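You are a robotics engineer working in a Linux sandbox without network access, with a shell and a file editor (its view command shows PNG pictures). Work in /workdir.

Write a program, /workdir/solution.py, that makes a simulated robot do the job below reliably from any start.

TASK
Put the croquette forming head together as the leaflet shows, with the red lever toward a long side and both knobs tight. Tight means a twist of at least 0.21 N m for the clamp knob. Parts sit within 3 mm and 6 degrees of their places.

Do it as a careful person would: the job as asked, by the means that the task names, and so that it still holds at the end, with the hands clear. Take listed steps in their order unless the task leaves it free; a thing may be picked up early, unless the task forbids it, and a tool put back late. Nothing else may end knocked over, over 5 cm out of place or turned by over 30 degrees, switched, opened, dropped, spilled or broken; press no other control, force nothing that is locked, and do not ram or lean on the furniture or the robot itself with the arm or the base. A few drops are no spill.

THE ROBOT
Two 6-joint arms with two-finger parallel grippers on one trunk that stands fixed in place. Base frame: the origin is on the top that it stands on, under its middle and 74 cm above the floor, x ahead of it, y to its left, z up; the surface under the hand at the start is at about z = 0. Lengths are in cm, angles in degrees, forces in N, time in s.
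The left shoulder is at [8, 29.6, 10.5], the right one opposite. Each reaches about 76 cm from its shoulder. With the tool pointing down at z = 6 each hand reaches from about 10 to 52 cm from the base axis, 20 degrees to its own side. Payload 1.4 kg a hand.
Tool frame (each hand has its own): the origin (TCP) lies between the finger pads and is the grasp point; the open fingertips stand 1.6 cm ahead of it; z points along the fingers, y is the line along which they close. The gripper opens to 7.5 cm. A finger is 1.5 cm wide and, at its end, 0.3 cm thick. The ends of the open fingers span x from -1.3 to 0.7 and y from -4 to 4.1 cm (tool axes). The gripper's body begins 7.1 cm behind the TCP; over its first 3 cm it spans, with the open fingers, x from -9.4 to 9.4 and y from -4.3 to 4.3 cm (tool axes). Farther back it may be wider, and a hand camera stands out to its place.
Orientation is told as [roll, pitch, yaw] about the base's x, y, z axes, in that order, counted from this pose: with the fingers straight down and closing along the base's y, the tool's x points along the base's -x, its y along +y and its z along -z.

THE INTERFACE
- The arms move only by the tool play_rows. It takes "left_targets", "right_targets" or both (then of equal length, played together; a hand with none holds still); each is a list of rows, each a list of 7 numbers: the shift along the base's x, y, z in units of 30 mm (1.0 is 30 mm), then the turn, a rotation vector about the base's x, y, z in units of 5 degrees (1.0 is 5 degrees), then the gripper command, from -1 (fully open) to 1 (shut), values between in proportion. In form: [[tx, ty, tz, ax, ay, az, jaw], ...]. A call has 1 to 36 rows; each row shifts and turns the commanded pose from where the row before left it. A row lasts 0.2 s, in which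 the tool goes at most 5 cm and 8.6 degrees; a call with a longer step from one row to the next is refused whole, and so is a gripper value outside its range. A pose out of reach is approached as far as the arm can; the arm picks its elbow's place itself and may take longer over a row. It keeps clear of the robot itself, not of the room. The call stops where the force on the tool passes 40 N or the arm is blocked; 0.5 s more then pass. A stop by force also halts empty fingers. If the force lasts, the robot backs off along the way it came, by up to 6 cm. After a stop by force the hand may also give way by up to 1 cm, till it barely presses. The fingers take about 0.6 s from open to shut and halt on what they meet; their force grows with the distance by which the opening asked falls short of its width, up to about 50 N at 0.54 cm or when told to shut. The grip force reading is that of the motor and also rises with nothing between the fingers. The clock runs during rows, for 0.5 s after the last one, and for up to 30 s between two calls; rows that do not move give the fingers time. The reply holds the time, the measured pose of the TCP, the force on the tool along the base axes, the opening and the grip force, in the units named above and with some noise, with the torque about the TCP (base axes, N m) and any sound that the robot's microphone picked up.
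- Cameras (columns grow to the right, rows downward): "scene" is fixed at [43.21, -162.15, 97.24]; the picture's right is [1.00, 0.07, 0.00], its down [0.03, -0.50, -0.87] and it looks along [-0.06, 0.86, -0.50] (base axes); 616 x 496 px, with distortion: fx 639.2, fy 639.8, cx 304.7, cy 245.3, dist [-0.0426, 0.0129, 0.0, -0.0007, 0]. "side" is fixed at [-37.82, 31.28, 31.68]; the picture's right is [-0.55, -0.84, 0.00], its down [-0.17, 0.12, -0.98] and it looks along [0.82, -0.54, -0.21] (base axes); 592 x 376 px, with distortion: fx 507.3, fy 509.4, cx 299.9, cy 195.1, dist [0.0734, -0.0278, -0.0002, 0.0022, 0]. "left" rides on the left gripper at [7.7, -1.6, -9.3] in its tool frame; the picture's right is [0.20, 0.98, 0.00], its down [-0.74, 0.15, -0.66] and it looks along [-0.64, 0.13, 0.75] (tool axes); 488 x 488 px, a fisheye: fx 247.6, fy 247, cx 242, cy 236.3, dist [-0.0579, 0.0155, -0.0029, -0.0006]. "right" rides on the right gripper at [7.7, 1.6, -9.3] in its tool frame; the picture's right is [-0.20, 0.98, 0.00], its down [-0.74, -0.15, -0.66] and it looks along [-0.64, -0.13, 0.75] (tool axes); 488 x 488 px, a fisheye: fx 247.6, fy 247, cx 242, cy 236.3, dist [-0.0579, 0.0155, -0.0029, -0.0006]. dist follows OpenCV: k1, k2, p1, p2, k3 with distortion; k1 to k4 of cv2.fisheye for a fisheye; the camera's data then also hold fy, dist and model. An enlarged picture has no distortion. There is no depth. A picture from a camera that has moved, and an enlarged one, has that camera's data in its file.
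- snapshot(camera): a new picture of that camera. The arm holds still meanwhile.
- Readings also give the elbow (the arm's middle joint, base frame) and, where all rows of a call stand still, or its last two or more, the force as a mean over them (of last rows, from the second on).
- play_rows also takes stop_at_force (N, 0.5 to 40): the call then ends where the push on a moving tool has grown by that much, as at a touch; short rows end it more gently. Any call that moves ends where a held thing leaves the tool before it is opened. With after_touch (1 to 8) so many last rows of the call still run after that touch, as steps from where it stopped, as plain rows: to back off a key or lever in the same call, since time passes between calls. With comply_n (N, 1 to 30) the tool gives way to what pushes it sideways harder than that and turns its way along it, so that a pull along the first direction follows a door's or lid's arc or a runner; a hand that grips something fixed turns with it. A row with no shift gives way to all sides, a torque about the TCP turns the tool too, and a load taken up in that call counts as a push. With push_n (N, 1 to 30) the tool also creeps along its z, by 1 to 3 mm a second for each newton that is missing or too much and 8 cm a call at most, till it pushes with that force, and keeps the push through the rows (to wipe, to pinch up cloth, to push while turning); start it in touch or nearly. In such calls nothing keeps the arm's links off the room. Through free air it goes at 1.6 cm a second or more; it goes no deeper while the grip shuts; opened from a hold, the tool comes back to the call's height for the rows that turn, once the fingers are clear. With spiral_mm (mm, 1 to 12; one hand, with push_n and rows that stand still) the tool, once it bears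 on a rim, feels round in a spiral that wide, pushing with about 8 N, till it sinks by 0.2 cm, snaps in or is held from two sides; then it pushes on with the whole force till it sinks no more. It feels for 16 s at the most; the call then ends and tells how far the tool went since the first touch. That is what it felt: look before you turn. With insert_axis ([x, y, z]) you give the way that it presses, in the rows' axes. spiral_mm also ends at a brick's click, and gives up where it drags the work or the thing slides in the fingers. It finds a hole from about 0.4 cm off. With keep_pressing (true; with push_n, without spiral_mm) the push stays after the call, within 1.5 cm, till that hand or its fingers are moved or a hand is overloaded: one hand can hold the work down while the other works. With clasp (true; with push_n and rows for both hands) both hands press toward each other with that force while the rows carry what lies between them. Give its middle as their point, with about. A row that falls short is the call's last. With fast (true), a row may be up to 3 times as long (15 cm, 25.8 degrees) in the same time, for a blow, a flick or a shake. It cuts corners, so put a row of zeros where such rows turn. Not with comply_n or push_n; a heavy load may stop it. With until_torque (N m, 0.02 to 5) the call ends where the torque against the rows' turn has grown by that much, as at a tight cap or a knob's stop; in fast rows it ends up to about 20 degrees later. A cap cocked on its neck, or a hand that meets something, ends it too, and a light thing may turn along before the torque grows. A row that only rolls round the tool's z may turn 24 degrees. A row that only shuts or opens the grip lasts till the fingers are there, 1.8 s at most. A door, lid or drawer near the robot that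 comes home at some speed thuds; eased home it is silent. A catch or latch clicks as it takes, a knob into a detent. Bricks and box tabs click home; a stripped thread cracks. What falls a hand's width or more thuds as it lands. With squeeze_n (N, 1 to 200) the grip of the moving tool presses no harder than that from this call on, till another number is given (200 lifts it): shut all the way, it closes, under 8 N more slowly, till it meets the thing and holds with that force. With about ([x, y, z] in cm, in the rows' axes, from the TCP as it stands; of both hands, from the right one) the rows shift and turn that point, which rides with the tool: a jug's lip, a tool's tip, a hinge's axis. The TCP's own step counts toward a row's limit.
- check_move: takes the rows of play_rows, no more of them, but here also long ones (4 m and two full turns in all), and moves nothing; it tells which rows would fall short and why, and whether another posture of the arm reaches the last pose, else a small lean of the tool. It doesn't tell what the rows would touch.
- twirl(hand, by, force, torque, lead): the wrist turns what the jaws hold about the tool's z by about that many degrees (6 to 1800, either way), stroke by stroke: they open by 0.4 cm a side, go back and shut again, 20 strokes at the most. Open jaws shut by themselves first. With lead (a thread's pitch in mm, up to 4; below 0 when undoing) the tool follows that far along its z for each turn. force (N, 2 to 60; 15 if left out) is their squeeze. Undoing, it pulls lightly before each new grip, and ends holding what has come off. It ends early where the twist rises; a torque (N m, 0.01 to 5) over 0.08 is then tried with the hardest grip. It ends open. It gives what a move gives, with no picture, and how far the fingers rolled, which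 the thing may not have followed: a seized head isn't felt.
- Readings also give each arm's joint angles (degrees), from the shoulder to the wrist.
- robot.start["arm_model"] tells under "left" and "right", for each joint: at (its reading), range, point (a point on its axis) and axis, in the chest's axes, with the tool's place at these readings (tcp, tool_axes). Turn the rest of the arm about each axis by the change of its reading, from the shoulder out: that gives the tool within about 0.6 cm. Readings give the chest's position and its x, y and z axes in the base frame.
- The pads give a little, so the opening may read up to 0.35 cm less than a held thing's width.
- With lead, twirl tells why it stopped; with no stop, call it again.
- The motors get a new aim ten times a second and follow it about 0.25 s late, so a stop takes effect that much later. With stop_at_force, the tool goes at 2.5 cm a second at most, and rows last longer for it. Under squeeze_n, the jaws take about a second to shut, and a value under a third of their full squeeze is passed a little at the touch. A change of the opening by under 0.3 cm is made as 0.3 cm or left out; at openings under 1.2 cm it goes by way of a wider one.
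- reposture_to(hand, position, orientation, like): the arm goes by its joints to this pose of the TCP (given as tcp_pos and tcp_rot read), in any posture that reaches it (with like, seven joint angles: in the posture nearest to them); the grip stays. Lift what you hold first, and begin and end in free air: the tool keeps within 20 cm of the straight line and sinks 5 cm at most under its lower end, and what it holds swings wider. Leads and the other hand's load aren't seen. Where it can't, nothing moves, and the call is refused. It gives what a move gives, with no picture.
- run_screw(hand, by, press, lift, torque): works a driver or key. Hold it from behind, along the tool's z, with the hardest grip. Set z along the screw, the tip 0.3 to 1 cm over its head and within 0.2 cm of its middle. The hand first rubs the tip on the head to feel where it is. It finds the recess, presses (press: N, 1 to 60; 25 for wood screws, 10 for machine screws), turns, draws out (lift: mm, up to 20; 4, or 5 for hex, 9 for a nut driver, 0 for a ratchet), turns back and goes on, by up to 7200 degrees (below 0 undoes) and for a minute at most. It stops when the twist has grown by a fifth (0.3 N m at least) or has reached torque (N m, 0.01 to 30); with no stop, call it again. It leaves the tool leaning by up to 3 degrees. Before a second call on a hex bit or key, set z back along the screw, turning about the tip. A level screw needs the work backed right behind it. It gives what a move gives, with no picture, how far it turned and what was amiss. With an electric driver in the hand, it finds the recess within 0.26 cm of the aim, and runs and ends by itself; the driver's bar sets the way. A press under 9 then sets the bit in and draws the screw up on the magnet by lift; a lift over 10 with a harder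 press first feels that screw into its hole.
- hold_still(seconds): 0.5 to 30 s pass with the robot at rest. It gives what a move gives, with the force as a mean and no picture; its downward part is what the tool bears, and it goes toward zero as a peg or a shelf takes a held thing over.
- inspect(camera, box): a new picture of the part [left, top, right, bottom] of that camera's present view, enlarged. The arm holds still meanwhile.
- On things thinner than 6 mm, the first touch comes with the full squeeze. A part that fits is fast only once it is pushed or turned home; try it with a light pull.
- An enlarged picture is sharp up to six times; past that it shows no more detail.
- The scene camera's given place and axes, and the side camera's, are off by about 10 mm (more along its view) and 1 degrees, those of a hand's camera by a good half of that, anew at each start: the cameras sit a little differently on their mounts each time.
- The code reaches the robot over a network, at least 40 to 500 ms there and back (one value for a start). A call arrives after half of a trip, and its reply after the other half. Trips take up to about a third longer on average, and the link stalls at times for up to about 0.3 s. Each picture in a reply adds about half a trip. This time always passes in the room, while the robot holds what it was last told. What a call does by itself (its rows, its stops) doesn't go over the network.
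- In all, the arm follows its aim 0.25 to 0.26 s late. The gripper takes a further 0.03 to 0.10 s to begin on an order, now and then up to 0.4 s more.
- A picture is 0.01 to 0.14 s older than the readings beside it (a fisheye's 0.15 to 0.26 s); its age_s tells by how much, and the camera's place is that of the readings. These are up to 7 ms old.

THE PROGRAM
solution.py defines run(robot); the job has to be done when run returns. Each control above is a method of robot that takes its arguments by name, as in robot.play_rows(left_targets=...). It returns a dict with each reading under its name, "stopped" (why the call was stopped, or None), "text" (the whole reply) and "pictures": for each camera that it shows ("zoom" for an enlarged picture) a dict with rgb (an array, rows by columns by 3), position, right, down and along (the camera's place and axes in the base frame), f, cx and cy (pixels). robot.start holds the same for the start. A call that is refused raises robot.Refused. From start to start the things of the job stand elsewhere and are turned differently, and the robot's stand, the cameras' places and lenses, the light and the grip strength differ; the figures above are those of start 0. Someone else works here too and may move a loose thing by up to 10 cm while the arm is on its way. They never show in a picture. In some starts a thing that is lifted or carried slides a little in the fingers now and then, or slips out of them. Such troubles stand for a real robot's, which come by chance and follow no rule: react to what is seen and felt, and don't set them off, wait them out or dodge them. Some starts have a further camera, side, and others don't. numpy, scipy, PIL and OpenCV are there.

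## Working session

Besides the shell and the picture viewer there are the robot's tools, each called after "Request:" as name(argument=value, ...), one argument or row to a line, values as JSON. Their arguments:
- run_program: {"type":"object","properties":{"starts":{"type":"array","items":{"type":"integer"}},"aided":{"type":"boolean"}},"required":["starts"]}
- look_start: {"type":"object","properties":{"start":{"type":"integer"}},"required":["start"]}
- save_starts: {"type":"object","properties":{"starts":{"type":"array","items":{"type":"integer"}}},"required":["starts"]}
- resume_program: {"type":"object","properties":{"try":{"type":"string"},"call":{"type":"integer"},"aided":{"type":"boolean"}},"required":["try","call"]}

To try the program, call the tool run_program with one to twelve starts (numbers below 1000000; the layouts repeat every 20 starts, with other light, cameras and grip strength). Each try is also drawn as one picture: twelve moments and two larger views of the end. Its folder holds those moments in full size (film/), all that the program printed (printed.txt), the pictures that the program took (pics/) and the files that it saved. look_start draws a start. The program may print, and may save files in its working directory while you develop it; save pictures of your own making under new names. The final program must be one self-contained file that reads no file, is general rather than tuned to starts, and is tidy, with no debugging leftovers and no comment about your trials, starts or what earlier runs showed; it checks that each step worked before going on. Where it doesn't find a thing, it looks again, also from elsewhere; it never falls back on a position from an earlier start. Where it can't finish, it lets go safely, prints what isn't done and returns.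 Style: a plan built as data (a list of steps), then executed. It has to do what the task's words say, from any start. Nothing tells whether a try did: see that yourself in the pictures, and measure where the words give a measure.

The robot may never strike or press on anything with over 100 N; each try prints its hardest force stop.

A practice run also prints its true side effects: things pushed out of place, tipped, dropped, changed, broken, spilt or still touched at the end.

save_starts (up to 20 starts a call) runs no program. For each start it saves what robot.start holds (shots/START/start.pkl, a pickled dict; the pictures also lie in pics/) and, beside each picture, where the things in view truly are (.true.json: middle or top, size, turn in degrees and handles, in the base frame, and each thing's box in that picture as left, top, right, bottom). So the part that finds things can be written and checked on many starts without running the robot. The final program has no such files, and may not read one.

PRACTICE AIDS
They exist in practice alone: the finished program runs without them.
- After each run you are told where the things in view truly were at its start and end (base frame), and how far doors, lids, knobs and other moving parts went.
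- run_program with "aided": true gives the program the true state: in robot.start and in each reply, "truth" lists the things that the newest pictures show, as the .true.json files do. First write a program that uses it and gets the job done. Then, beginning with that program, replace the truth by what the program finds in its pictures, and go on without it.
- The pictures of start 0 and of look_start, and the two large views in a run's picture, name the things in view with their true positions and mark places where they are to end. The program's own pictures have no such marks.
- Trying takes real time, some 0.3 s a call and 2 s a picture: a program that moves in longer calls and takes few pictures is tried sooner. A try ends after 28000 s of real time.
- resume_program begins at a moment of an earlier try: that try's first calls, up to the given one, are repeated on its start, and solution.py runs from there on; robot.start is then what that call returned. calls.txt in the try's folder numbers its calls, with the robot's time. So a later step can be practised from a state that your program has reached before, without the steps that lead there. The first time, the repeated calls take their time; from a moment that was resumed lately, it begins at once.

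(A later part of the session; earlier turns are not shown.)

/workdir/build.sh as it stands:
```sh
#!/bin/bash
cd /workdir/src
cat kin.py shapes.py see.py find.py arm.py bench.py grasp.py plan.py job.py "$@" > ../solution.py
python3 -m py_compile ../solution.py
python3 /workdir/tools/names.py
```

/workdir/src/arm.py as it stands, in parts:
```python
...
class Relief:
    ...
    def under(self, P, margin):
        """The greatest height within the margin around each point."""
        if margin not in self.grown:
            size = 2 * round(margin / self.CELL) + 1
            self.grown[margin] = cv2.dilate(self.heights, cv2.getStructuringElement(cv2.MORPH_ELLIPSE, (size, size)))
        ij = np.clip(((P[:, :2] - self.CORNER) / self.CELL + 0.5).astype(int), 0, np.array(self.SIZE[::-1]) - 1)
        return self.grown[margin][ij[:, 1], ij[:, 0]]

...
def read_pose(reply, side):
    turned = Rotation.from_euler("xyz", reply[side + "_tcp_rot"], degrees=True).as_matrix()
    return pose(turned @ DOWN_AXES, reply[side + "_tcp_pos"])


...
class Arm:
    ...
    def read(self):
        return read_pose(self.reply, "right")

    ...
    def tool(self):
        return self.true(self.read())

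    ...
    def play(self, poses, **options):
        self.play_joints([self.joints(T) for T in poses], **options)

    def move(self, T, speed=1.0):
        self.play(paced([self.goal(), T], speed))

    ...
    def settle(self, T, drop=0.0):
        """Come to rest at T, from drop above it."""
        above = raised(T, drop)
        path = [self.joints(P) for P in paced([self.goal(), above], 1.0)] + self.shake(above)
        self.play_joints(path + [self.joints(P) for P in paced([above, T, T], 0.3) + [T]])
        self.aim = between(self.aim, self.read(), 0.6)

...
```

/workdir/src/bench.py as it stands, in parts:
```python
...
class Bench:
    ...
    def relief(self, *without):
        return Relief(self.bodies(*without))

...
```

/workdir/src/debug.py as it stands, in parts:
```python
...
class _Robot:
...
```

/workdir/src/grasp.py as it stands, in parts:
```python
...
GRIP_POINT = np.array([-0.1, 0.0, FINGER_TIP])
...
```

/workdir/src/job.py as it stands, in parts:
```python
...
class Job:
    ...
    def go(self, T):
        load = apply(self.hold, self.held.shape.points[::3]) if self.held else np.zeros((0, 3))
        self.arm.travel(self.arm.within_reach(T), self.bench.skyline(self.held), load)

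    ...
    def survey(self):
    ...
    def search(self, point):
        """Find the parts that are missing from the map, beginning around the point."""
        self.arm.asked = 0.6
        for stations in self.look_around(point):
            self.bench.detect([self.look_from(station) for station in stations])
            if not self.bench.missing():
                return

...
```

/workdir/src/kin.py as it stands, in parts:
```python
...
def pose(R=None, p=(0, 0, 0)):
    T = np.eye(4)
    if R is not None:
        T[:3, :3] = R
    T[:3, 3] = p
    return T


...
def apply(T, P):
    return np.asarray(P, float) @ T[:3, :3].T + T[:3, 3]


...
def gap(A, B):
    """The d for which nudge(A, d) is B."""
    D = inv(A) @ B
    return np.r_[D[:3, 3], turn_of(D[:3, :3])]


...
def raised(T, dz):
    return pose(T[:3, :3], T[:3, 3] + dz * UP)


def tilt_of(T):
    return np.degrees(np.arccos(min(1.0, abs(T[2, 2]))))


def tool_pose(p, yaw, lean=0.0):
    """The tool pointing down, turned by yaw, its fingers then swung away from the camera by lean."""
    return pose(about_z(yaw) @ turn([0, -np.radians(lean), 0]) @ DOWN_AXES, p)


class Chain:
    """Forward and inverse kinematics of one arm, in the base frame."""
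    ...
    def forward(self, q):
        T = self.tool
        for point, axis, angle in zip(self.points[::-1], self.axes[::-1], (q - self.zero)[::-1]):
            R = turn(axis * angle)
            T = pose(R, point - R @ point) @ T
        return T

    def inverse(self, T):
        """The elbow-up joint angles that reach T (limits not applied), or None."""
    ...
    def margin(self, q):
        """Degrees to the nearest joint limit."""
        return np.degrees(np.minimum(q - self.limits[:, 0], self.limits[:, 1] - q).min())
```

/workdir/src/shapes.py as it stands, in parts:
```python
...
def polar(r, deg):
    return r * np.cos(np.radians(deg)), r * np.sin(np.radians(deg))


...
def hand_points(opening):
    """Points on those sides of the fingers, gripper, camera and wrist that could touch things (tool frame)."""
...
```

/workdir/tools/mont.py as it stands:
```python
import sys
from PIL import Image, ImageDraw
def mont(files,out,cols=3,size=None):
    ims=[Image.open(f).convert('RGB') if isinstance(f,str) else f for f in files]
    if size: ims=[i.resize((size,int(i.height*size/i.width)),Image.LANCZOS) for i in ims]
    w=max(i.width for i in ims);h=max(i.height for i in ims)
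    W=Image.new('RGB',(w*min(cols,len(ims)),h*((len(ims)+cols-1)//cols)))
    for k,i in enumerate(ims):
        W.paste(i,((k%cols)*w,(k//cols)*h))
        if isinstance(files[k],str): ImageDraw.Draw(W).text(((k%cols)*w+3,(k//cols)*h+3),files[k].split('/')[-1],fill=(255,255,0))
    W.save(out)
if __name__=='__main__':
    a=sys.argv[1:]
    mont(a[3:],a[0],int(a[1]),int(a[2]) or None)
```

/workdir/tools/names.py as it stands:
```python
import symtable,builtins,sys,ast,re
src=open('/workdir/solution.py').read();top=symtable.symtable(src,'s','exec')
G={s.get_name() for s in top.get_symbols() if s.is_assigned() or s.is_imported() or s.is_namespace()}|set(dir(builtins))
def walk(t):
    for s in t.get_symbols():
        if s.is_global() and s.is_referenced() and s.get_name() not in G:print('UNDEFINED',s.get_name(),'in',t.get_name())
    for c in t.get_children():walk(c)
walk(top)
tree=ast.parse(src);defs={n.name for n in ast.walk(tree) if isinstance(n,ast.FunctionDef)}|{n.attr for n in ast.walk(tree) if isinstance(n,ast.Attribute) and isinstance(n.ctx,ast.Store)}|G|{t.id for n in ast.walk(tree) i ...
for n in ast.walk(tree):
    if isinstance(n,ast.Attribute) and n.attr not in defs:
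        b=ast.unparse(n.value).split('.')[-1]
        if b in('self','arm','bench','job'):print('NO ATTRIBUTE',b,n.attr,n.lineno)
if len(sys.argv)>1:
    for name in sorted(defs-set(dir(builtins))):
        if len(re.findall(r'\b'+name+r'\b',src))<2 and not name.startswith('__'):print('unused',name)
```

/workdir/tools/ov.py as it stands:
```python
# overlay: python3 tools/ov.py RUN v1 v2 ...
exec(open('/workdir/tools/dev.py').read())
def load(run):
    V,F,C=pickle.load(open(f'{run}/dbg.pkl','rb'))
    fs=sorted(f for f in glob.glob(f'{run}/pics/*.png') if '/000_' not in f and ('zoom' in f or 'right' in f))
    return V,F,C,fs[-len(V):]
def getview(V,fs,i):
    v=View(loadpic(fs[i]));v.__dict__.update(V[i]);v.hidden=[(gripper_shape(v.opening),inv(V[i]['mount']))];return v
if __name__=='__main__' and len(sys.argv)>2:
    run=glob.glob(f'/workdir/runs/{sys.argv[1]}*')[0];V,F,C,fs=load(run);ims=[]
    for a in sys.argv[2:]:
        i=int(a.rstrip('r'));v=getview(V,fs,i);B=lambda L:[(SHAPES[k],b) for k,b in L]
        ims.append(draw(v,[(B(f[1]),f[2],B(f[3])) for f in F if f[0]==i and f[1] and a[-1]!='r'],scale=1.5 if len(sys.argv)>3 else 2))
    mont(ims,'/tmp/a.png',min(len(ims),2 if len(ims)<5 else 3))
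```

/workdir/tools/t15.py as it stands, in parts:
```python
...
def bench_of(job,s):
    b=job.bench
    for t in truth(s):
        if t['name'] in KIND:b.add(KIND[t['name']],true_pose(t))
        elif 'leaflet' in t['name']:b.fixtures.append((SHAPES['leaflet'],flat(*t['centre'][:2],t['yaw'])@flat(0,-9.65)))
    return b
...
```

```bash
cd /workdir && cat > /tmp/t.py <<'E'
import re,glob,pickle
for f in sorted(glob.glob('runs/017_*/log.txt')):
    cur=[]
    for l in open(f):
        if 'TIGHT' in l: cur.append(float(re.search(r'M \[([^\]]*)\]',l).group(1).split()[2])); ff=l.split()[-1]
        elif 'KNOB height' in l:
            w=l.split()
            if cur: print(f[9:16],ff,' '.join('%d'%round(100*c) for c in cur)); cur=[]
            elif 'True' in l: print('   snug',w[4],w[8])
        elif 'KNOB END' in l: print('   end',l.split()[4])
V,F,C=pickle.load(open('runs/017_start0/dbg.pkl','rb'))
for n,k,r in C[-4:]: print(n,k,{a[6:]:b for a,b in r.items() if a.startswith('right') and 'joint' not in a and 'elbow' not in a})
E
python3 /tmp/t.py; python3 tools/ov.py 017_start0 143 146; for s in 0 3 4 17 18; do grep -c BLOCKED runs/017_start$s/log.txt; grep BLOCKED runs/017_start$s/log.txt | cut -c1-120| sed 's/  */ /g'; done
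```

```text
   snug 0.29 -0.09
start0/ 50.2 8 11 17 19 23 23 27 35 39 38 41 47 50 52 66 61 59 66 69 64 66 56 51 50 46 51 61 78
   end 0.06
   snug 0.07 -0.07
start0/ 47.1 16 15 25 19 24 26 32 30 33 44 38 52 47 50 56 60 61 52 44 37 41 45 59 71 75 70 80
   end 0.13
   snug 0.08 -0.08
start17 58.5 13 27 16 17 23 23 30 35 39 33 42 46 49 49 70 59 55 47 44 34 31 47 42 59 56 64 66 77
   end 0.06
   snug 0.10 -0.07
start17 58.6 11 13 18 20 25 26 31 29 40 42 46 46 47 54 56 48 41 41 35 39 46 55 56 64 71 72 76
   end 0.12
   snug 0.14 0.17
start18 57.0 5 9 13 9 14 30 25 35 34 31 29 33 40 40 46 55 53 57 53 44 35 38 32 39 46 53 65 64 70 70
   snug 0.21 -0.06
start18 56.9 29 46 73 76
   end 0.09
   snug 0.11 -0.08
start18 57.3 18 17 20 26 26 29 38 40 34 42 32 31 39 43 50 53 55 59 67 66 69 73 73 80
   end 0.17
   snug 0.10 0.0
start3/ 53.2 10 14 17 15 23 25 30 31 33 38 39 47 49 57 49 46 43 36 28 34 34 49 54 65 59 63 70 67 84
   end 0.14
   snug 0.06 -0.02
start3/ 48.9 12 12 18 21 21 22 26 32 36 43 40 50 48 41 31 26 45 50 31 52 49 63 65 68 76
   end 0.03
   snug -0.01 -0.07
start4/ 55.4 16 15 18 22 27 33 34 32 42 41 44 53 54 52 65 68 74 72 80
   end 0.08
   snug 0.12 -0.02
start4/ 55.9 9 13 19 16 23 21 36 32 33 32 42 48 46 55 54 60 51 55 61 62 68 73 76
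   end 0.21
play_rows {} {'tcp_pos': [64.89, -22.0, 5.06], 'tcp_rot': [3.4, -42.2, -31.0], 'force': [0.7, -0.5, 0.0], 'ft_torque': [0.02, 0.03, 0.02], 'grip_width': 4.14, 'finger_force': 0.1}
play_rows {} {'tcp_pos': [64.77, -22.0, 4.59], 'tcp_rot': [3.2, -42.0, -30.8], 'force': [1.5, 0.9, 0.6], 'ft_torque': [0.01, 0.02, 0.03], 'grip_width': 4.14, 'finger_force': 0.0}
play_rows {} {'tcp_pos': [64.79, -22.0, 4.61], 'tcp_rot': [3.2, -42.0, -30.9], 'force': [1.5, 0.2, 1.1], 'mean force': [3.17, 0.69, 0.48], 'ft_torque': [0.03, 0.0, 0.02], 'grip_width': 2.29, 'finger_force': 49.7}
play_rows {} {'tcp_pos': [63.45, -21.2, 8.23], 'tcp_rot': [3.3, -42.0, -30.8], 'force': [1.1, -0.3, -0.8], 'ft_torque': [-0.03, 0.02, 0.05], 'grip_width': 0.0, 'finger_force': 25.4}
1
 321 755 sink to -0.00 BLOCKED [-0.05 0.04 0.44 0.33 -0.16 -0.03] [1.7 0.2 1.6]
0
5
 109 236 sink to -0.25 BLOCKED [-0.07 -0.02 0.83 0.23 -0.15 -0.05] [3.2 0.1 4.1]
 455 1329 sink to -0.25 BLOCKED [-0.06 -0. 0.48 0.07 -0.1 -0. ] [ 1.7 -0.7 5. ]
 457 1338 sink to -0.25 BLOCKED [-0.05 -0.05 0.47 0.06 -0.51 -0.13] [1.7 0.1 6.6]
 459 1348 sink to -0.25 BLOCKED [-0.04 -0.06 0.42 0.21 -1. 0.06] [-0.7 1.1 8.2]
 461 1356 sink to -0.25 BLOCKED [-0.06 -0.03 0.38 0.02 -1.13 -0.1 ] [-0.4 -0.3 9.9]
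5
 84 189 sink to -0.25 BLOCKED [ 0.04 0.02 0.41 -0.19 -0.45 -0.01] [2.2 1. 3.9]
 107 229 sink to -0.25 BLOCKED [-0.13 -0. 0.8 -0.29 0.28 -0.25] [3.1 0.1 5.9]
 109 234 sink to -0.25 BLOCKED [-0.03 -0.05 0.56 -1.3 0.35 0.02] [ 0.3 -0.5 2.3]
 440 1264 sink to -0.25 BLOCKED [-0.03 0. 0.41 0.06 -0.15 0.09] [1.2 0.8 2.4]
 442 1281 sink to -0.25 BLOCKED [-0. 0.01 0.37 0.33 -0.7 -0.03] [ 1.1 -0.3 5.2]
0
```

View /tmp/a.png

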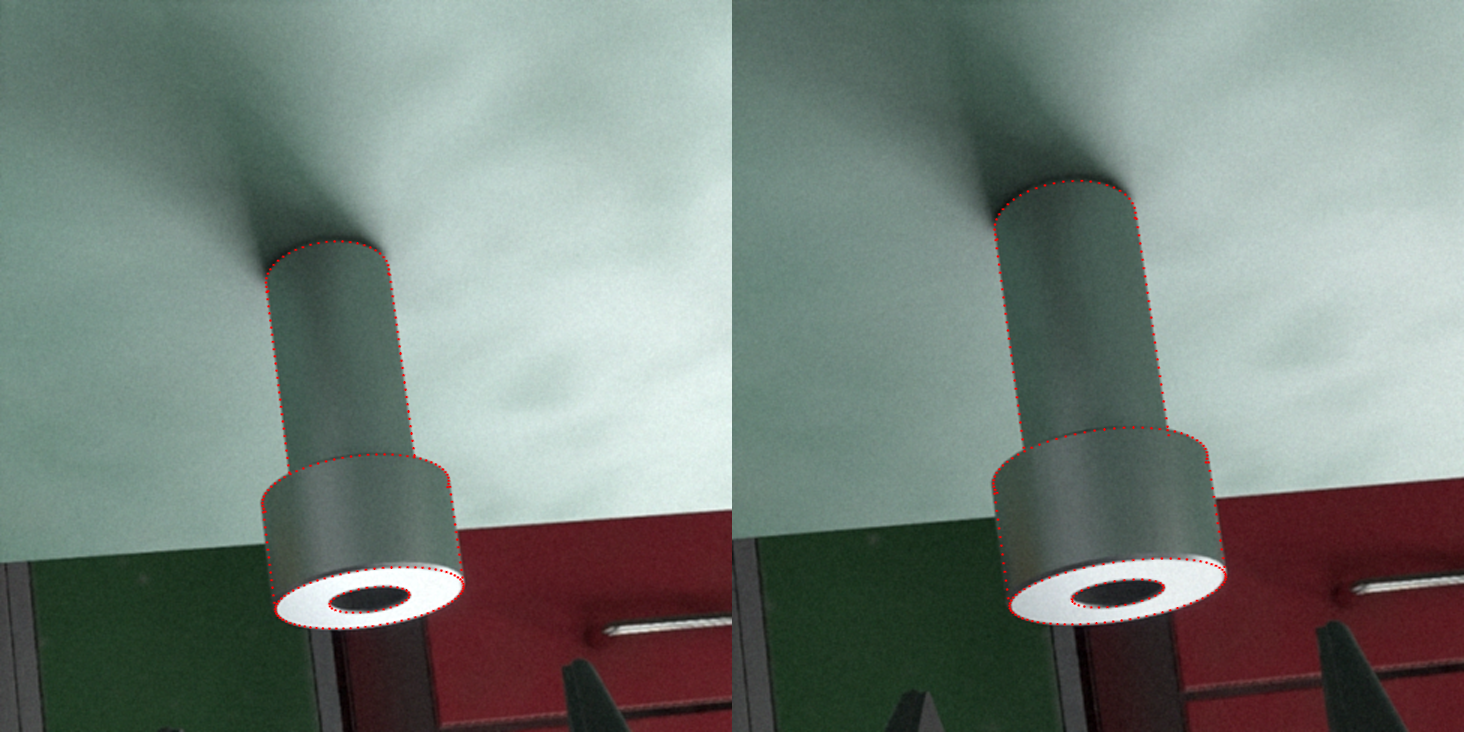

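```bash
cd /workdir && sed -n '/STEP 15/,$p' runs/017_start17/log.txt | cut -c1-120| sed 's/  */ /g'; cat > /tmp/t.py <<'E'
import pickle
V,F,C=pickle.load(open('runs/017_start17/dbg.pkl','rb'));print(len(V))
for n,k,r in C[-6:]: print(n,k,{a[6:]:b for a,b in r.items() if a.startswith('right') and 'joint' not in a and 'elbow' not in a and 'torque' not in a})
E
python3 /tmp/t.py; N=$(python3 -c "import pickle;print(len(pickle.load(open('runs/017_start17/dbg.pkl','rb'))[0]))"); python3 tools/ov.py 017_start17 $((N-2)) $((N-1))
```

```text
 426 1204 STEP 15 filling tube in the nozzle
 426 1205 pick tube cost 0.2 az/r [32.06 42.55] q [32. 39. 69. 62. 87. -4.] lean 7
 428 1212 fit v111 tube share 0.61 n 231 [-0.11 0.08 0.13 0.5 -0.67 -0. ]
 429 1219 settle [ 0.06 0.03 -0.04 0.09 -0.03 -0.38] [ 0.7 -0.6 0.1]
 430 1221 fit v112 tube share 0.62 n 235 [ 0.03 -0.02 0.05 0.23 -0.18 -0.16]
 431 1223 lower [-0.06 -0.02 -0.49 -0.2 0.23 -0.22] [0.7 0.4 0. ]
 434 1231 fit v113 tube share 0.64 n 175 [-0.1 0.01 -0.01 0.15 1.26 -0.25]
 434 1231 picked w 2.29 hold vs plan [ 0.09 0.05 0.49 -0.58 0.78 0.44]
 436 1241 fit v114 tube share 0.71 n 175 [ 0. -0. 0.01 0.04 -0.02 0.16]
 436 1241 fit v114 plate share 0.78 n 691 [-0. 0.07 0.07 -0.42 0.05 -0.15]
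 436 1241 fit v114 nozzle share 0.80 n 221 [ 0.05 -0.07 0.01 0.01 0. 0. ]
 437 1250 settle [-0.04 0.01 -0.25 0.03 0.34 -0.26] [0.8 0. 0.3]
 438 1252 fit v115 tube share 0.73 n 174 [-0. -0. 0.01 0.03 -0.04 0.01]
 438 1252 fit v115 plate share 0.78 n 679 [-0.01 -0. 0.06 -0.38 0.02 0.03]
 438 1252 fit v115 nozzle share 0.79 n 207 [ 0.06 -0.05 0.01 0.01 0. 0. ]
 438 1252 MISS 0.051 [-0.05 -0. -0.25 -0.09 0.23 0. ]
 439 1256 sink to 2.30 [-0.07 -0.03 2.18 -0.09 0.24 0.1 ] [ 1.7 0.4 -0.8]
 440 1264 sink to -0.25 BLOCKED [-0.03 0. 0.41 0.06 -0.15 0.09] [1.2 0.8 2.4]
 442 1281 sink to -0.25 BLOCKED [-0. 0.01 0.37 0.33 -0.7 -0.03] [ 1.1 -0.3 5.2]
 444 1295 sink to -0.25 [ 0. 0.02 0.32 0.48 -1.07 0.15] [0.7 0.4 8. ]
 446 1305 sink to -0.25 [ 0.03 0.01 0.29 0.72 -1.4 0.15] [-1.2 -0.2 8.1]
 448 1313 sink to -0.25 [ 0. 0.06 0.26 0.84 -1.56 0.25] [ 0.3 0.9 11.5]
 450 1322 sink to -0.25 [ 0.04 0.05 0.26 0.98 -1.95 0.14] [ 0.4 0.7 13.1]
 452 1329 sink to -0.25 [ 0.05 0.03 0.21 1.28 -2.34 0.23] [-0.5 0.4 15.3]
 455 1336 fit v116 plate share 0.78 n 637 [-0.03 -0.02 -0.02 -0.36 0.09 0.05]
 455 1336 fit v116 tube share 0.83 n 129 [-0.02 -0.02 -0.02 -0.59 0.28 0.05]
117
play_rows {} {'tcp_pos': [41.79, -22.81, 10.04], 'tcp_rot': [2.2, -13.7, 13.6], 'force': [0.4, 0.7, 13.1], 'grip_width': 2.29, 'finger_force': 59.0}
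play_rows {} {'tcp_pos': [41.75, -22.76, 10.03], 'tcp_rot': [2.3, -14.0, 13.8], 'force': [-2.5, -0.9, 10.2], 'grip_width': 2.29, 'finger_force': 59.3}
play_rows {} {'tcp_pos': [41.76, -22.85, 10.0], 'tcp_rot': [2.2, -14.2, 13.7], 'force': [-0.5, 0.4, 15.3], 'grip_width': 2.29, 'finger_force': 59.3}
play_rows {} {'tcp_pos': [41.86, -22.76, 10.0], 'tcp_rot': [2.4, -14.6, 13.7], 'force': [-0.9, -0.2, 14.1], 'mean force': [-1.23, -0.12, 13.42], 'grip_width': 3.21, 'finger_force': 0.5}
play_rows {} {'tcp_pos': [41.81, -22.81, 10.16], 'tcp_rot': [2.5, -12.7, 13.6], 'force': [-1.9, -0.9, 1.6], 'grip_width': 3.19, 'finger_force': 0.0}
inspect {'camera': 'right', 'box': [128, 60, 364, 296]} {}
```

View /tmp/a.png

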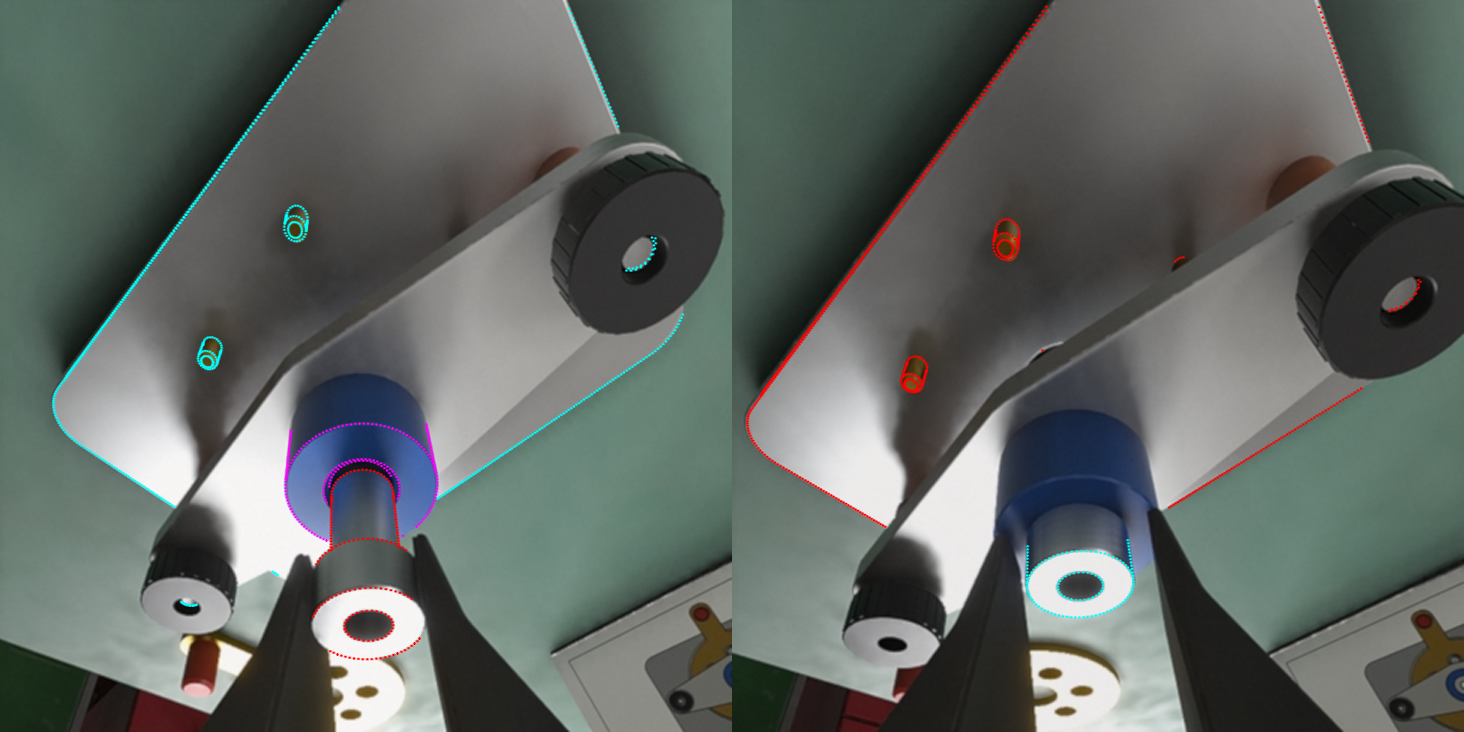

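```bash
cd /workdir && cat > src/exp9.py <<'E'

def run(robot):
    robot = _Robot(robot); _ST['start'] = robot.start
    job = Job(robot); job.survey(); arm = job.arm; relief = job.bench.relief()
    print(robot.start['arm_model']['right']['range'], gap(arm.given_mount, arm.mount) * _DEG, arm.mount[:3, 3])
    for lean, top in ((48, 2.6), (55, 4.2), (64, 6.0)):
        best = None
        for az in range(-30, 30, 3):
            for r in range(56, 70, 2):
                T = tool_pose(arm.chain.base + np.r_[polar(r, az), top], az, lean) @ pose(p=-GRIP_POINT)
                P = apply(T, hand_points(0.6))
                if min(arm.margin(T), arm.margin(raised(T, -3))) > 4 and relief.under(P, 2.0).max() < .1:
                    c = abs(az + 5) + r
                    if best is None or c < best[0]: best = c, T, az, r
        if best is None: print(lean, 'none'); continue
        T = best[1]; print('lean', lean, best[2:])
        job.go(raised(T, 1.5)); arm.settle(raised(T, .5), .6); arm.settle(raised(T, .5), .6)
        for k in range(16):
            arm.play([raised(T, -.25 * k)] * 3); t = arm.tool(); tip = apply(t, GRIP_POINT)[2]
            print('  %.2f tip %.2f lean %.1f cam %.2f' % (top - .25 * k, tip, tilt_of(t), (t @ arm.mount)[2, 3]), arm.reply['right_mean force'] if 'right_mean force' in arm.reply else '', arm.reply['right_ft_torque'][1])
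            if tip - (top - .25 * k) > 1.1 or tip < .3: break
        arm.move(raised(T, 4))
E
./build.sh debug.py exp9.py
```

```text
(no output)
```

Request:
run_program(
  starts=[8],
  aided=true,
)

```text
start 8: the program ran to its end; ended at 100 s after 48 calls; force stops 0; side effects: none; picture: runs/018_start8/film.png
truly, at the start (base frame, cm): forming head plate middle [50.6, -18.7, 3.6], turned -42.0 degrees; iris jaw middle [17.2, -24.8, 1.5], turned 140.0 degrees; iris jaw middle [34.8, -9.6, 1.5], turned 39.0 degrees; iris jaw middle [25.0, -15.6, 1.5], turned -21.0 degrees; iris jaw middle [29.5, 13.4, 1.5], turned 167.0 degrees; iris jaw middle [44.5, -0.1, 1.5], turned 165.0 degrees; iris jaw middle [35.8, 4.0, 1.5], turned 114.0 degrees; drive ring middle [62.6, -31.8, 1.7], turned 141.0 degrees; bridge plate middle [39.9, -29.1, 0.5], turned -40.0 degrees; dough nozzle middle [51.1, -41.0, 1.7], turned 78.0 degrees; filling tube middle [20.7, -6.3, 2.2], turned 62.0 degrees; spacer sleeve middle [38.3, -47.2, 1.6], turned -98.0 degrees; spacer sleeve middle [51.2, -48.6, 1.6], turned -25.0 degrees; clamp knob middle [38.4, -39.1, 0.9], turned -1.0 degrees; clamp knob middle [74.1, -19.7, 0.9], turned 152.0 degrees; forming head leaflet middle [58.6, 10.2, 13.3], turned -44.0 degrees
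truly, at the end (base frame, cm): forming head plate middle [50.6, -18.7, 3.6], turned -42.0 degrees; iris jaw middle [17.2, -24.8, 1.5], turned 140.0 degrees; iris jaw middle [34.8, -9.6, 1.5], turned 39.0 degrees; iris jaw middle [25.0, -15.6, 1.5], turned -21.0 degrees; iris jaw middle [29.5, 13.4, 1.5], turned 167.0 degrees; iris jaw middle [44.5, -0.1, 1.5], turned 165.0 degrees; iris jaw middle [35.8, 4.0, 1.5], turned 114.0 degrees; drive ring middle [62.6, -31.8, 1.7], turned 141.0 degrees; bridge plate middle [39.9, -29.1, 0.5], turned -40.0 degrees; dough nozzle middle [51.1, -41.0, 1.7], turned 78.0 degrees; filling tube middle [20.7, -6.3, 2.2], turned 62.0 degrees; spacer sleeve middle [38.3, -47.2, 1.6], turned -98.0 degrees; spacer sleeve middle [51.2, -48.6, 1.6], turned -25.0 degrees; clamp knob middle [38.4, -39.1, 0.9], turned -1.0 degrees; clamp knob middle [74.1, -19.7, 0.9], turned 152.0 degrees; forming head leaflet middle [58.6, 10.2, 13.3], turned -44.0 degrees
[[-148.0, 173.0], [-88.0, 118.0], [0.0, 0.0], [2.0, 175.0], [-88.0, 88.0], [2.0, 178.0], [-118.0, 118.0]] [-0.19  0.05  1.09 -0.08  0.33 -0.04] [ 7.06  1.14 -8.72]
48 none
55 none
64 none
```

```bash
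cd /workdir && sed -i 's/relief.under(P, 2.0).max() < .1/(P[:, 2] - 4.5 > relief.under(P, 1.5))[relief.under(P, 1.5) > .1].all()/; s/range(-30, 30, 3)/range(-21, 30, 3)/; s/range(56, 70, 2)/range(50, 72, 2)/' src/exp9.py && ./build.sh debug.py exp9.py && cat > /tmp/t.py <<'E'
exec(open('/workdir/tools/t15.py').read().split("if __name__")[0])
job=Job(R);arm=job.arm;b=bench_of(job,8);relief=b.relief()
for lean, top in ((48, 2.6), (55, 4.2), (64, 6.0)):
    ok=[]
    for az in range(-21, 30, 3):
        for r in range(50, 72, 2):
            T = tool_pose(arm.chain.base + np.r_[polar(r, az), top], az, lean) @ pose(p=-GRIP_POINT)
            P = apply(T, hand_points(0.6))
            if min(arm.margin(T), arm.margin(raised(T, -3))) > 4 and (P[:, 2] - 4.5 > relief.under(P, 1.5))[relief.under(P, 1.5) > .1].all(): ok.append((az,r))
    print(lean,ok)
E
python3 /tmp/t.py
```

```text
48 []
55 [(-21, 70), (-18, 68), (-18, 70), (-15, 68), (-15, 70)]
64 [(-21, 70), (-18, 68), (-18, 70), (-15, 68), (-15, 70)]
```

```bash
cd /workdir && cat > /tmp/t.py <<'E'
exec(open('/workdir/tools/t15.py').read().split("if __name__")[0])
for s in range(20):
  job=Job(R);arm=job.arm;b=bench_of(job,s);relief=b.relief();o=[]
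  for lean, top in ((48, 2.6), (55, 4.2), (64, 6.0)):
    ok=[]
    for az in range(-12, 30, 3):
        for r in range(50, 72, 2):
            T = tool_pose(arm.chain.base + np.r_[polar(r, az), top], az, lean) @ pose(p=-GRIP_POINT)
            P = apply(T, hand_points(0.6))
            if min(arm.margin(T), arm.margin(raised(T, -3))) > 4 and (P[:, 2] - 4.5 > relief.under(P, 1.5))[relief.under(P, 1.5) > .1].all(): ok.append((az,r))
    o.append(ok[:2])
  if all(o):print(s,o)
E
python3 /tmp/t.py
```

```text
2 [[(-12, 64), (-12, 66)], [(-12, 64), (-12, 66)], [(-12, 64), (-12, 66)]]
5 [[(-12, 50), (-12, 52)], [(-12, 50), (-12, 52)], [(-12, 50), (-12, 52)]]
6 [[(-12, 66), (12, 66)], [(-12, 66), (-12, 68)], [(-12, 52), (-12, 66)]]
9 [[(-12, 66), (-9, 66)], [(-12, 66), (-12, 68)], [(-12, 66), (-12, 68)]]
10 [[(-12, 52), (-12, 54)], [(-12, 52), (-12, 54)], [(-12, 52), (-12, 54)]]
11 [[(-12, 52), (-12, 54)], [(-12, 52), (-12, 54)], [(-12, 52), (-12, 54)]]
12 [[(3, 66)], [(-12, 70), (3, 66)], [(-12, 70), (3, 66)]]
13 [[(-12, 62), (-12, 64)], [(-12, 62), (-12, 64)], [(-12, 50), (-12, 62)]]
14 [[(-12, 52), (-12, 54)], [(-12, 52), (-12, 54)], [(-12, 50), (-12, 52)]]
16 [[(-12, 60), (-12, 62)], [(-12, 60), (-12, 62)], [(-12, 60), (-12, 62)]]
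17 [[(-12, 58), (-12, 60)], [(-12, 58), (-12, 60)], [(-12, 58), (-12, 60)]]
19 [[(-12, 50), (-12, 52)], [(-12, 50), (-12, 52)], [(-12, 50), (-12, 52)]]
```

```bash
cd /workdir && sed -i 's/range(-21, 30, 3)/range(-12, 30, 3)/' src/exp9.py && ./build.sh debug.py exp9.py
```

```text
(no output)
```

Request:
run_program(
  starts=[2,13],
  aided=true,
)

```text
start 2: the program ran to its end; ended at 234 s after 105 calls; force stops 0; side effects: none; picture: runs/019_start2/film.png
truly, at the start (base frame, cm): forming head plate middle [38.0, -13.6, 3.6], turned -56.0 degrees; iris jaw middle [19.2, -8.4, 1.5], turned 74.0 degrees; iris jaw middle [24.2, 13.9, 1.5], turned 123.0 degrees; iris jaw middle [20.2, 6.0, 1.5], turned -125.0 degrees; iris jaw middle [12.4, -17.8, 1.5], turned -93.0 degrees; iris jaw middle [34.7, 8.2, 1.5], turned -38.0 degrees; iris jaw middle [27.7, -0.3, 1.5], turned 39.0 degrees; drive ring middle [59.6, -24.7, 1.7], turned 125.0 degrees; bridge plate middle [22.7, -25.8, 0.5], turned 49.0 degrees; dough nozzle middle [66.9, -10.6, 1.7], turned 17.0 degrees; filling tube middle [31.8, -27.3, 2.2], turned -80.0 degrees; spacer sleeve middle [40.1, -39.0, 1.6], turned -29.0 degrees; spacer sleeve middle [47.5, -40.7, 1.6], turned -107.0 degrees; clamp knob middle [42.1, 2.6, 0.9], turned -163.0 degrees; clamp knob middle [49.3, -1.3, 0.9], turned 59.0 degrees; forming head leaflet middle [53.9, 15.5, 13.3], turned -46.0 degrees
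truly, at the end (base frame, cm): forming head plate middle [38.0, -13.6, 3.6], turned -56.0 degrees; iris jaw middle [19.2, -8.4, 1.5], turned 74.0 degrees; iris jaw middle [24.2, 13.9, 1.5], turned 123.0 degrees; iris jaw middle [20.2, 6.0, 1.5], turned -125.0 degrees; iris jaw middle [12.4, -17.8, 1.5], turned -93.0 degrees; iris jaw middle [34.7, 8.2, 1.5], turned -38.0 degrees; iris jaw middle [27.7, -0.3, 1.5], turned 39.0 degrees; drive ring middle [59.6, -24.7, 1.7], turned 125.0 degrees; bridge plate middle [22.7, -25.8, 0.5], turned 49.0 degrees; dough nozzle middle [66.9, -10.6, 1.7], turned 17.0 degrees; filling tube middle [31.8, -27.3, 2.2], turned -80.0 degrees; spacer sleeve middle [40.1, -39.0, 1.6], turned -29.0 degrees; spacer sleeve middle [47.5, -40.7, 1.6], turned -107.0 degrees; clamp knob middle [42.1, 2.6, 0.9], turned -163.0 degrees; clamp knob middle [49.3, -1.3, 0.9], turned 59.0 degrees
54] 0.01
  1.60 tip 1.74 lean 47.9 cam 3.89 [-0.02, 0.0, 1.03] 0.0
  1.35 tip 1.51 lean 48.0 cam 3.64 [1.16, -0.05, 1.42] 0.04
  1.10 tip 1.27 lean 48.0 cam 3.40 [0.5, -0.09, 0.62] 0.04
  0.85 tip 1.00 lean 48.0 cam 3.13 [0.33, 0.21, 0.98] -0.02
  0.60 tip 0.74 lean 48.0 cam 2.87 [-0.01, -0.07, 1.21] 0.02
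  0.35 tip 0.63 lean 48.2 cam 2.71 [0.74, -0.03, 1.28] 0.0
  0.10 tip 0.61 lean 48.2 cam 2.69 [-1.64, -0.03, 5.1] 0.11
  -0.15 tip 0.62 lean 48.3 cam 2.67 [-2.57, 0.29, 6.35] 0.12
  -0.40 tip 0.60 lean 48.5 cam 2.60 [-2.96, 0.2, 6.82] 0.14
  -0.65 tip 0.57 lean 48.9 cam 2.48 [-2.84, 0.32, 6.41] 0.13
lean 55 (-6, 52)
  4.20 tip 4.11 lean 55.0 cam 4.50 [-0.76, 0.22, 1.46] 0.03
  3.95 tip 3.80 lean 55.0 cam 4.19 [-1.02, 0.36, 0.85] 0.01
  3.70 tip 3.61 lean 55.0 cam 4.00 [1.68, -0.11, 0.62] 0.02
  3.45 tip 3.41 lean 55.0 cam 3.80 [0.28, -0.12, 1.01] -0.01
  3.20 tip 3.24 lean 55.0 cam 3.63 [0.52, 0.04, 0.68] 0.03
  2.95 tip 2.93 lean 55.0 cam 3.32 [-0.05, -0.37, 1.3] 0.0
  2.70 tip 2.63 lean 55.0 cam 3.03 [0.17, 0.07, 1.14] 0.02
  2.45 tip 2.42 lean 55.0 cam 2.82 [0.63, 0.02, 1.28] 0.01
  2.20 tip 2.17 lean 55.0 cam 2.57 [-0.32, 0.32, 0.86] 0.0
  1.95 tip 1.85 lean 55.0 cam 2.25 [0.14, 0.32, 1.05] 0.02
  1.70 tip 1.71 lean 55.0 cam 2.10 [0.15, -0.07, 0.99] 0.03
  1.45 tip 1.41 lean 55.0 cam 1.80 [0.32, 0.34, 0.89] 0.05
  1.20 tip 1.38 lean 55.0 cam 1.77 [-1.03, -0.1, 4.31] 0.57
  0.95 tip 1.36 lean 55.1 cam 1.73 [-0.36, -0.21, 6.17] 0.92
  0.70 tip 1.34 lean 55.1 cam 1.71 [-0.98, -0.04, 6.87] 1.08
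  0.45 tip 1.31 lean 55.1 cam 1.68 [-2.46, -0.26, 9.43] 1.58
lean 64 (-6, 50)
  6.00 tip 5.85 lean 63.8 cam 4.06 [-0.68, -0.25, 1.11] 0.01
  5.75 tip 5.64 lean 63.9 cam 3.82 [-0.43, -0.08, 1.52] 0.03
  5.50 tip 5.43 lean 63.9 cam 3.61 [0.0, 0.08, 1.3] 0.01
  5.25 tip 5.16 lean 63.9 cam 3.34 [-0.49, -0.05, 0.94] 0.0
  5.00 tip 4.95 lean 63.9 cam 3.13 [0.2, 0.08, 1.4] 0.04
  4.75 tip 4.71 lean 63.9 cam 2.90 [-0.03, -0.19, 0.82] 0.06
  4.50 tip 4.46 lean 63.9 cam 2.65 [0.25, -0.27, 1.2] 0.05
  4.25 tip 4.24 lean 63.9 cam 2.43 [0.23, -0.36, 1.34] 0.01
  4.00 tip 4.00 lean 63.9 cam 2.18 [0.07, -0.22, 1.27] 0.05
  3.75 tip 3.84 lean 63.9 cam 2.02 [-1.63, -0.13, 4.87] 0.82
  3.50 tip 3.83 lean 63.9 cam 2.01 [-1.91, 0.11, 5.6] 0.93
  3.25 tip 3.82 lean 63.9 cam 2.00 [-2.09, 0.03, 7.87] 1.35
  3.00 tip 3.79 lean 63.9 cam 1.97 [-4.74, -0.31, 10.82] 1.93
  2.75 tip 3.77 lean 63.9 cam 1.95 [-3.86, -0.39, 11.45] 1.99
  2.50 tip 3.74 lean 63.9 cam 1.92 [-5.66, 0.41, 14.82] 2.51

start 13: the program ran to its end; ended at 223 s after 102 calls; force stops 0; side effects: none; picture: runs/019_start13/film.png
truly, at the start (base frame, cm): forming head plate middle [39.8, -14.0, 3.6], turned -48.0 degrees; iris jaw middle [14.8, 3.9, 1.5], turned -151.0 degrees; iris jaw middle [9.0, -7.9, 1.5], turned 54.0 degrees; iris jaw middle [26.7, -1.3, 1.5], turned 72.0 degrees; iris jaw middle [35.9, 4.7, 1.5], turned -52.0 degrees; iris jaw middle [52.0, -6.6, 1.5], turned 122.0 degrees; iris jaw middle [29.1, 15.9, 1.5], turned -75.0 degrees; drive ring middle [58.9, -20.5, 1.7], turned -40.0 degrees; bridge plate middle [25.4, -30.2, 0.5], turned -26.0 degrees; dough nozzle middle [47.4, -32.9, 1.7], turned -33.0 degrees; filling tube middle [15.6, 15.8, 2.2], turned 165.0 degrees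; spacer sleeve middle [31.6, -45.4, 1.6], turned -66.0 degrees; spacer sleeve middle [53.1, -30.3, 1.6], turned 110.0 degrees; clamp knob middle [49.3, 0.3, 0.9], turned 43.0 degrees; clamp knob middle [43.8, 2.6, 0.9], turned 112.0 degrees; forming head leaflet middle [54.3, 16.5, 13.3], turned -45.0 degrees
truly, at the end (base frame, cm): forming head plate middle [39.8, -14.0, 3.6], turned -48.0 degrees; iris jaw middle [14.8, 3.9, 1.5], turned -151.0 degrees; iris jaw middle [9.0, -7.9, 1.5], turned 54.0 degrees; iris jaw middle [26.7, -1.3, 1.5], turned 72.0 degrees; iris jaw middle [35.9, 4.7, 1.5], turned -52.0 degrees; iris jaw middle [52.0, -6.6, 1.5], turned 122.0 degrees; iris jaw middle [29.1, 15.9, 1.5], turned -75.0 degrees; drive ring middle [58.9, -20.5, 1.7], turned -40.0 degrees; bridge plate middle [25.4, -30.2, 0.5], turned -26.0 degrees; dough nozzle middle [47.4, -32.9, 1.7], turned -33.0 degrees; filling tube middle [15.6, 15.8, 2.2], turned 165.0 degrees; spacer sleeve middle [31.6, -45.4, 1.6], turned -66.0 degrees; spacer sleeve middle [53.1, -30.3, 1.6], turned 110.0 degrees; clamp knob middle [49.3, 0.3, 0.9], turned 43.0 degrees; clamp knob middle [43.8, 2.6, 0.9], turned 112.0 degrees
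.51, 0.42, 0.62] 0.04
  2.35 tip 2.78 lean 48.3 cam 4.15 [2.68, -0.56, 0.82] 0.01
  2.10 tip 2.38 lean 48.2 cam 3.77 [1.24, 0.2, 0.74] 0.04
  1.85 tip 2.17 lean 48.2 cam 3.56 [-0.1, 0.07, 0.79] 0.05
  1.60 tip 1.91 lean 48.2 cam 3.30 [-2.52, 0.26, 0.87] 0.03
  1.35 tip 1.75 lean 48.3 cam 3.12 [2.03, -0.33, 0.52] 0.02
  1.10 tip 1.53 lean 48.3 cam 2.90 [0.4, 0.01, 0.84] 0.0
  0.85 tip 1.14 lean 48.2 cam 2.54 [1.1, -0.24, 0.37] 0.0
  0.60 tip 0.80 lean 48.2 cam 2.20 [0.3, 0.05, 0.67] 0.03
  0.35 tip 0.62 lean 48.2 cam 2.02 [0.3, 0.08, 0.59] 0.02
  0.10 tip 0.32 lean 48.3 cam 1.70 [1.04, -0.15, 0.97] 0.04
  -0.15 tip 0.15 lean 48.3 cam 1.53 [0.0, -0.1, 0.52] 0.02
lean 55 (-9, 64)
  4.20 tip 4.24 lean 55.1 cam 3.99 [-1.73, 0.46, 0.58] 0.03
  3.95 tip 4.06 lean 55.1 cam 3.81 [-2.85, 1.02, 0.61] 0.0
  3.70 tip 3.78 lean 54.9 cam 3.58 [-0.74, 0.48, 0.74] 0.0
  3.45 tip 3.50 lean 54.9 cam 3.30 [0.03, -0.04, 0.93] -0.01
  3.20 tip 3.24 lean 54.9 cam 3.04 [-0.31, -0.04, 1.26] 0.04
  2.95 tip 3.06 lean 54.9 cam 2.86 [-0.11, -0.01, 0.94] 0.03
  2.70 tip 2.74 lean 54.9 cam 2.53 [1.58, -0.2, 1.26] -0.02
  2.45 tip 2.51 lean 54.9 cam 2.30 [-2.42, 1.01, 0.93] 0.04
  2.20 tip 2.18 lean 55.0 cam 1.95 [1.79, -0.29, 1.08] 0.02
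  1.95 tip 2.07 lean 54.9 cam 1.87 [0.4, -0.06, 0.65] 0.01
  1.70 tip 1.79 lean 54.9 cam 1.59 [-0.09, -0.13, 0.98] 0.02
  1.45 tip 1.55 lean 55.0 cam 1.33 [0.47, 0.23, 1.66] 0.03
  1.20 tip 1.52 lean 55.0 cam 1.30 [-0.18, -0.01, 3.74] 0.49
  0.95 tip 1.51 lean 55.0 cam 1.29 [-0.15, 0.13, 4.4] 0.63
  0.70 tip 1.50 lean 55.0 cam 1.28 [1.15, -0.21, 4.95] 0.79
  0.45 tip 1.50 lean 55.1 cam 1.25 [1.25, -0.18, 6.78] 1.06
lean 64 (-12, 50)
  6.00 tip 5.84 lean 63.9 cam 3.50 [0.39, 0.11, 1.08] 0.05
  5.75 tip 5.66 lean 63.9 cam 3.32 [0.03, 0.11, 0.94] 0.02
  5.50 tip 5.32 lean 63.9 cam 2.99 [0.6, -0.02, 1.15] 0.03
  5.25 tip 5.17 lean 64.0 cam 2.82 [-0.05, 0.08, 1.2] 0.06
  5.00 tip 4.93 lean 64.0 cam 2.57 [0.39, -0.19, 1.79] 0.02
  4.75 tip 4.69 lean 64.0 cam 2.33 [0.09, -0.23, 0.56] 0.0
  4.50 tip 4.41 lean 64.0 cam 2.05 [0.21, 0.18, 1.25] 0.03
  4.25 tip 4.16 lean 63.9 cam 1.82 [-0.83, 0.17, 1.16] 0.06
  4.00 tip 3.91 lean 64.0 cam 1.55 [-1.03, 0.28, 3.25] 0.53
  3.75 tip 3.90 lean 64.0 cam 1.54 [-2.66, 0.77, 3.91] 0.6
  3.50 tip 3.90 lean 64.0 cam 1.54 [-1.07, -0.28, 6.4] 1.08
  3.25 tip 3.89 lean 64.0 cam 1.53 [-2.82, 0.15, 10.94] 1.72
  3.00 tip 3.88 lean 64.0 cam 1.52 [-3.77, 0.75, 12.32] 1.95
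  2.75 tip 3.88 lean 64.0 cam 1.52 [-4.94, 0.51, 15.36] 2.49
```

```bash
cd /workdir && cat > /tmp/t.py <<'E'
exec(open('/workdir/tools/dev.py').read())
for run in ('017_start18','017_start0','017_start3'):
    V,F,C=pickle.load(open(f'runs/{run}/dbg.pkl','rb'));st=pickle.load(open(f'runs/{run}/state7.pkl','rb'))['start']
    ch=Chain(st,'right');out=[]
    for n,k,r in C:
        if 'right_tcp_pos' in r:
            q=np.array(r['right_joint angles'])[ch.JOINTS];T=read_pose(r,'right');qi=ch.inverse(T)
            out.append(np.r_[q[2],np.degrees(qi)-q,gap(T,ch.forward(np.radians(q)))[:3]])
    out=np.array(out);out=out[out[:,0].argsort()];print(run);print(out[[0,1,5,50,200,-1]].round(2))
E
python3 /tmp/t.py
```

```text
017_start18
[[ 25.9   -0.03  -0.02  -0.01   0.01  -0.     0.06   0.     0.02   0.02]
 [ 26.4    0.01  -0.3    0.63  -0.34  -0.04  -0.03  -0.02  -0.02  -0.01]
 [ 34.8    0.05  -0.04   0.06  -0.01  -0.01   0.02  -0.04   0.04  -0.01]
 [ 61.4    0.     0.02   0.01   0.02  -0.04  -0.01  -0.01  -0.02  -0.01]
 [ 92.3   -0.02   0.     0.01   0.11   0.05  -0.03  -0.05   0.02   0.  ]
 [146.4    0.04  -0.01   0.03  -0.01  -0.    -0.02  -0.02  -0.02   0.  ]]
017_start0
[[ 27.    -0.03  -0.4    0.74  -0.48  -0.08   0.     0.01   0.     0.01]
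 [ 27.9   -0.05   0.09  -0.07   0.06  -0.01   0.    -0.02   0.04  -0.04]
 [ 37.6    0.03   0.12  -0.35   0.22  -0.04  -0.06   0.03  -0.04   0.05]
 [ 44.1    0.02   0.14  -0.15   0.05  -0.03  -0.01   0.    -0.03  -0.05]
 [ 68.9    0.01  -0.01   0.15  -0.14   0.02  -0.    -0.     0.    -0.06]
 [129.9    0.02   0.07  -0.09  -0.02   0.02   0.02   0.04  -0.03   0.  ]]
017_start3
[[ 26.6    0.04   0.46  -0.87   0.51  -0.06  -0.01   0.01  -0.06  -0.02]
 [ 27.9   -0.01   0.14  -0.4    0.23   0.07   0.02   0.02   0.03   0.05]
 [ 30.4    0.04   0.29  -0.59   0.3    0.08   0.07   0.04  -0.02   0.  ]
 [ 42.4   -0.07   0.1   -0.18   0.06  -0.11  -0.1    0.04   0.    -0.02]
 [ 67.    -0.02   0.08  -0.13   0.11   0.01   0.01   0.01   0.01   0.  ]
 [137.8    0.08  -0.04  -0.07   0.05   0.02   0.11   0.02  -0.04   0.04]]
```

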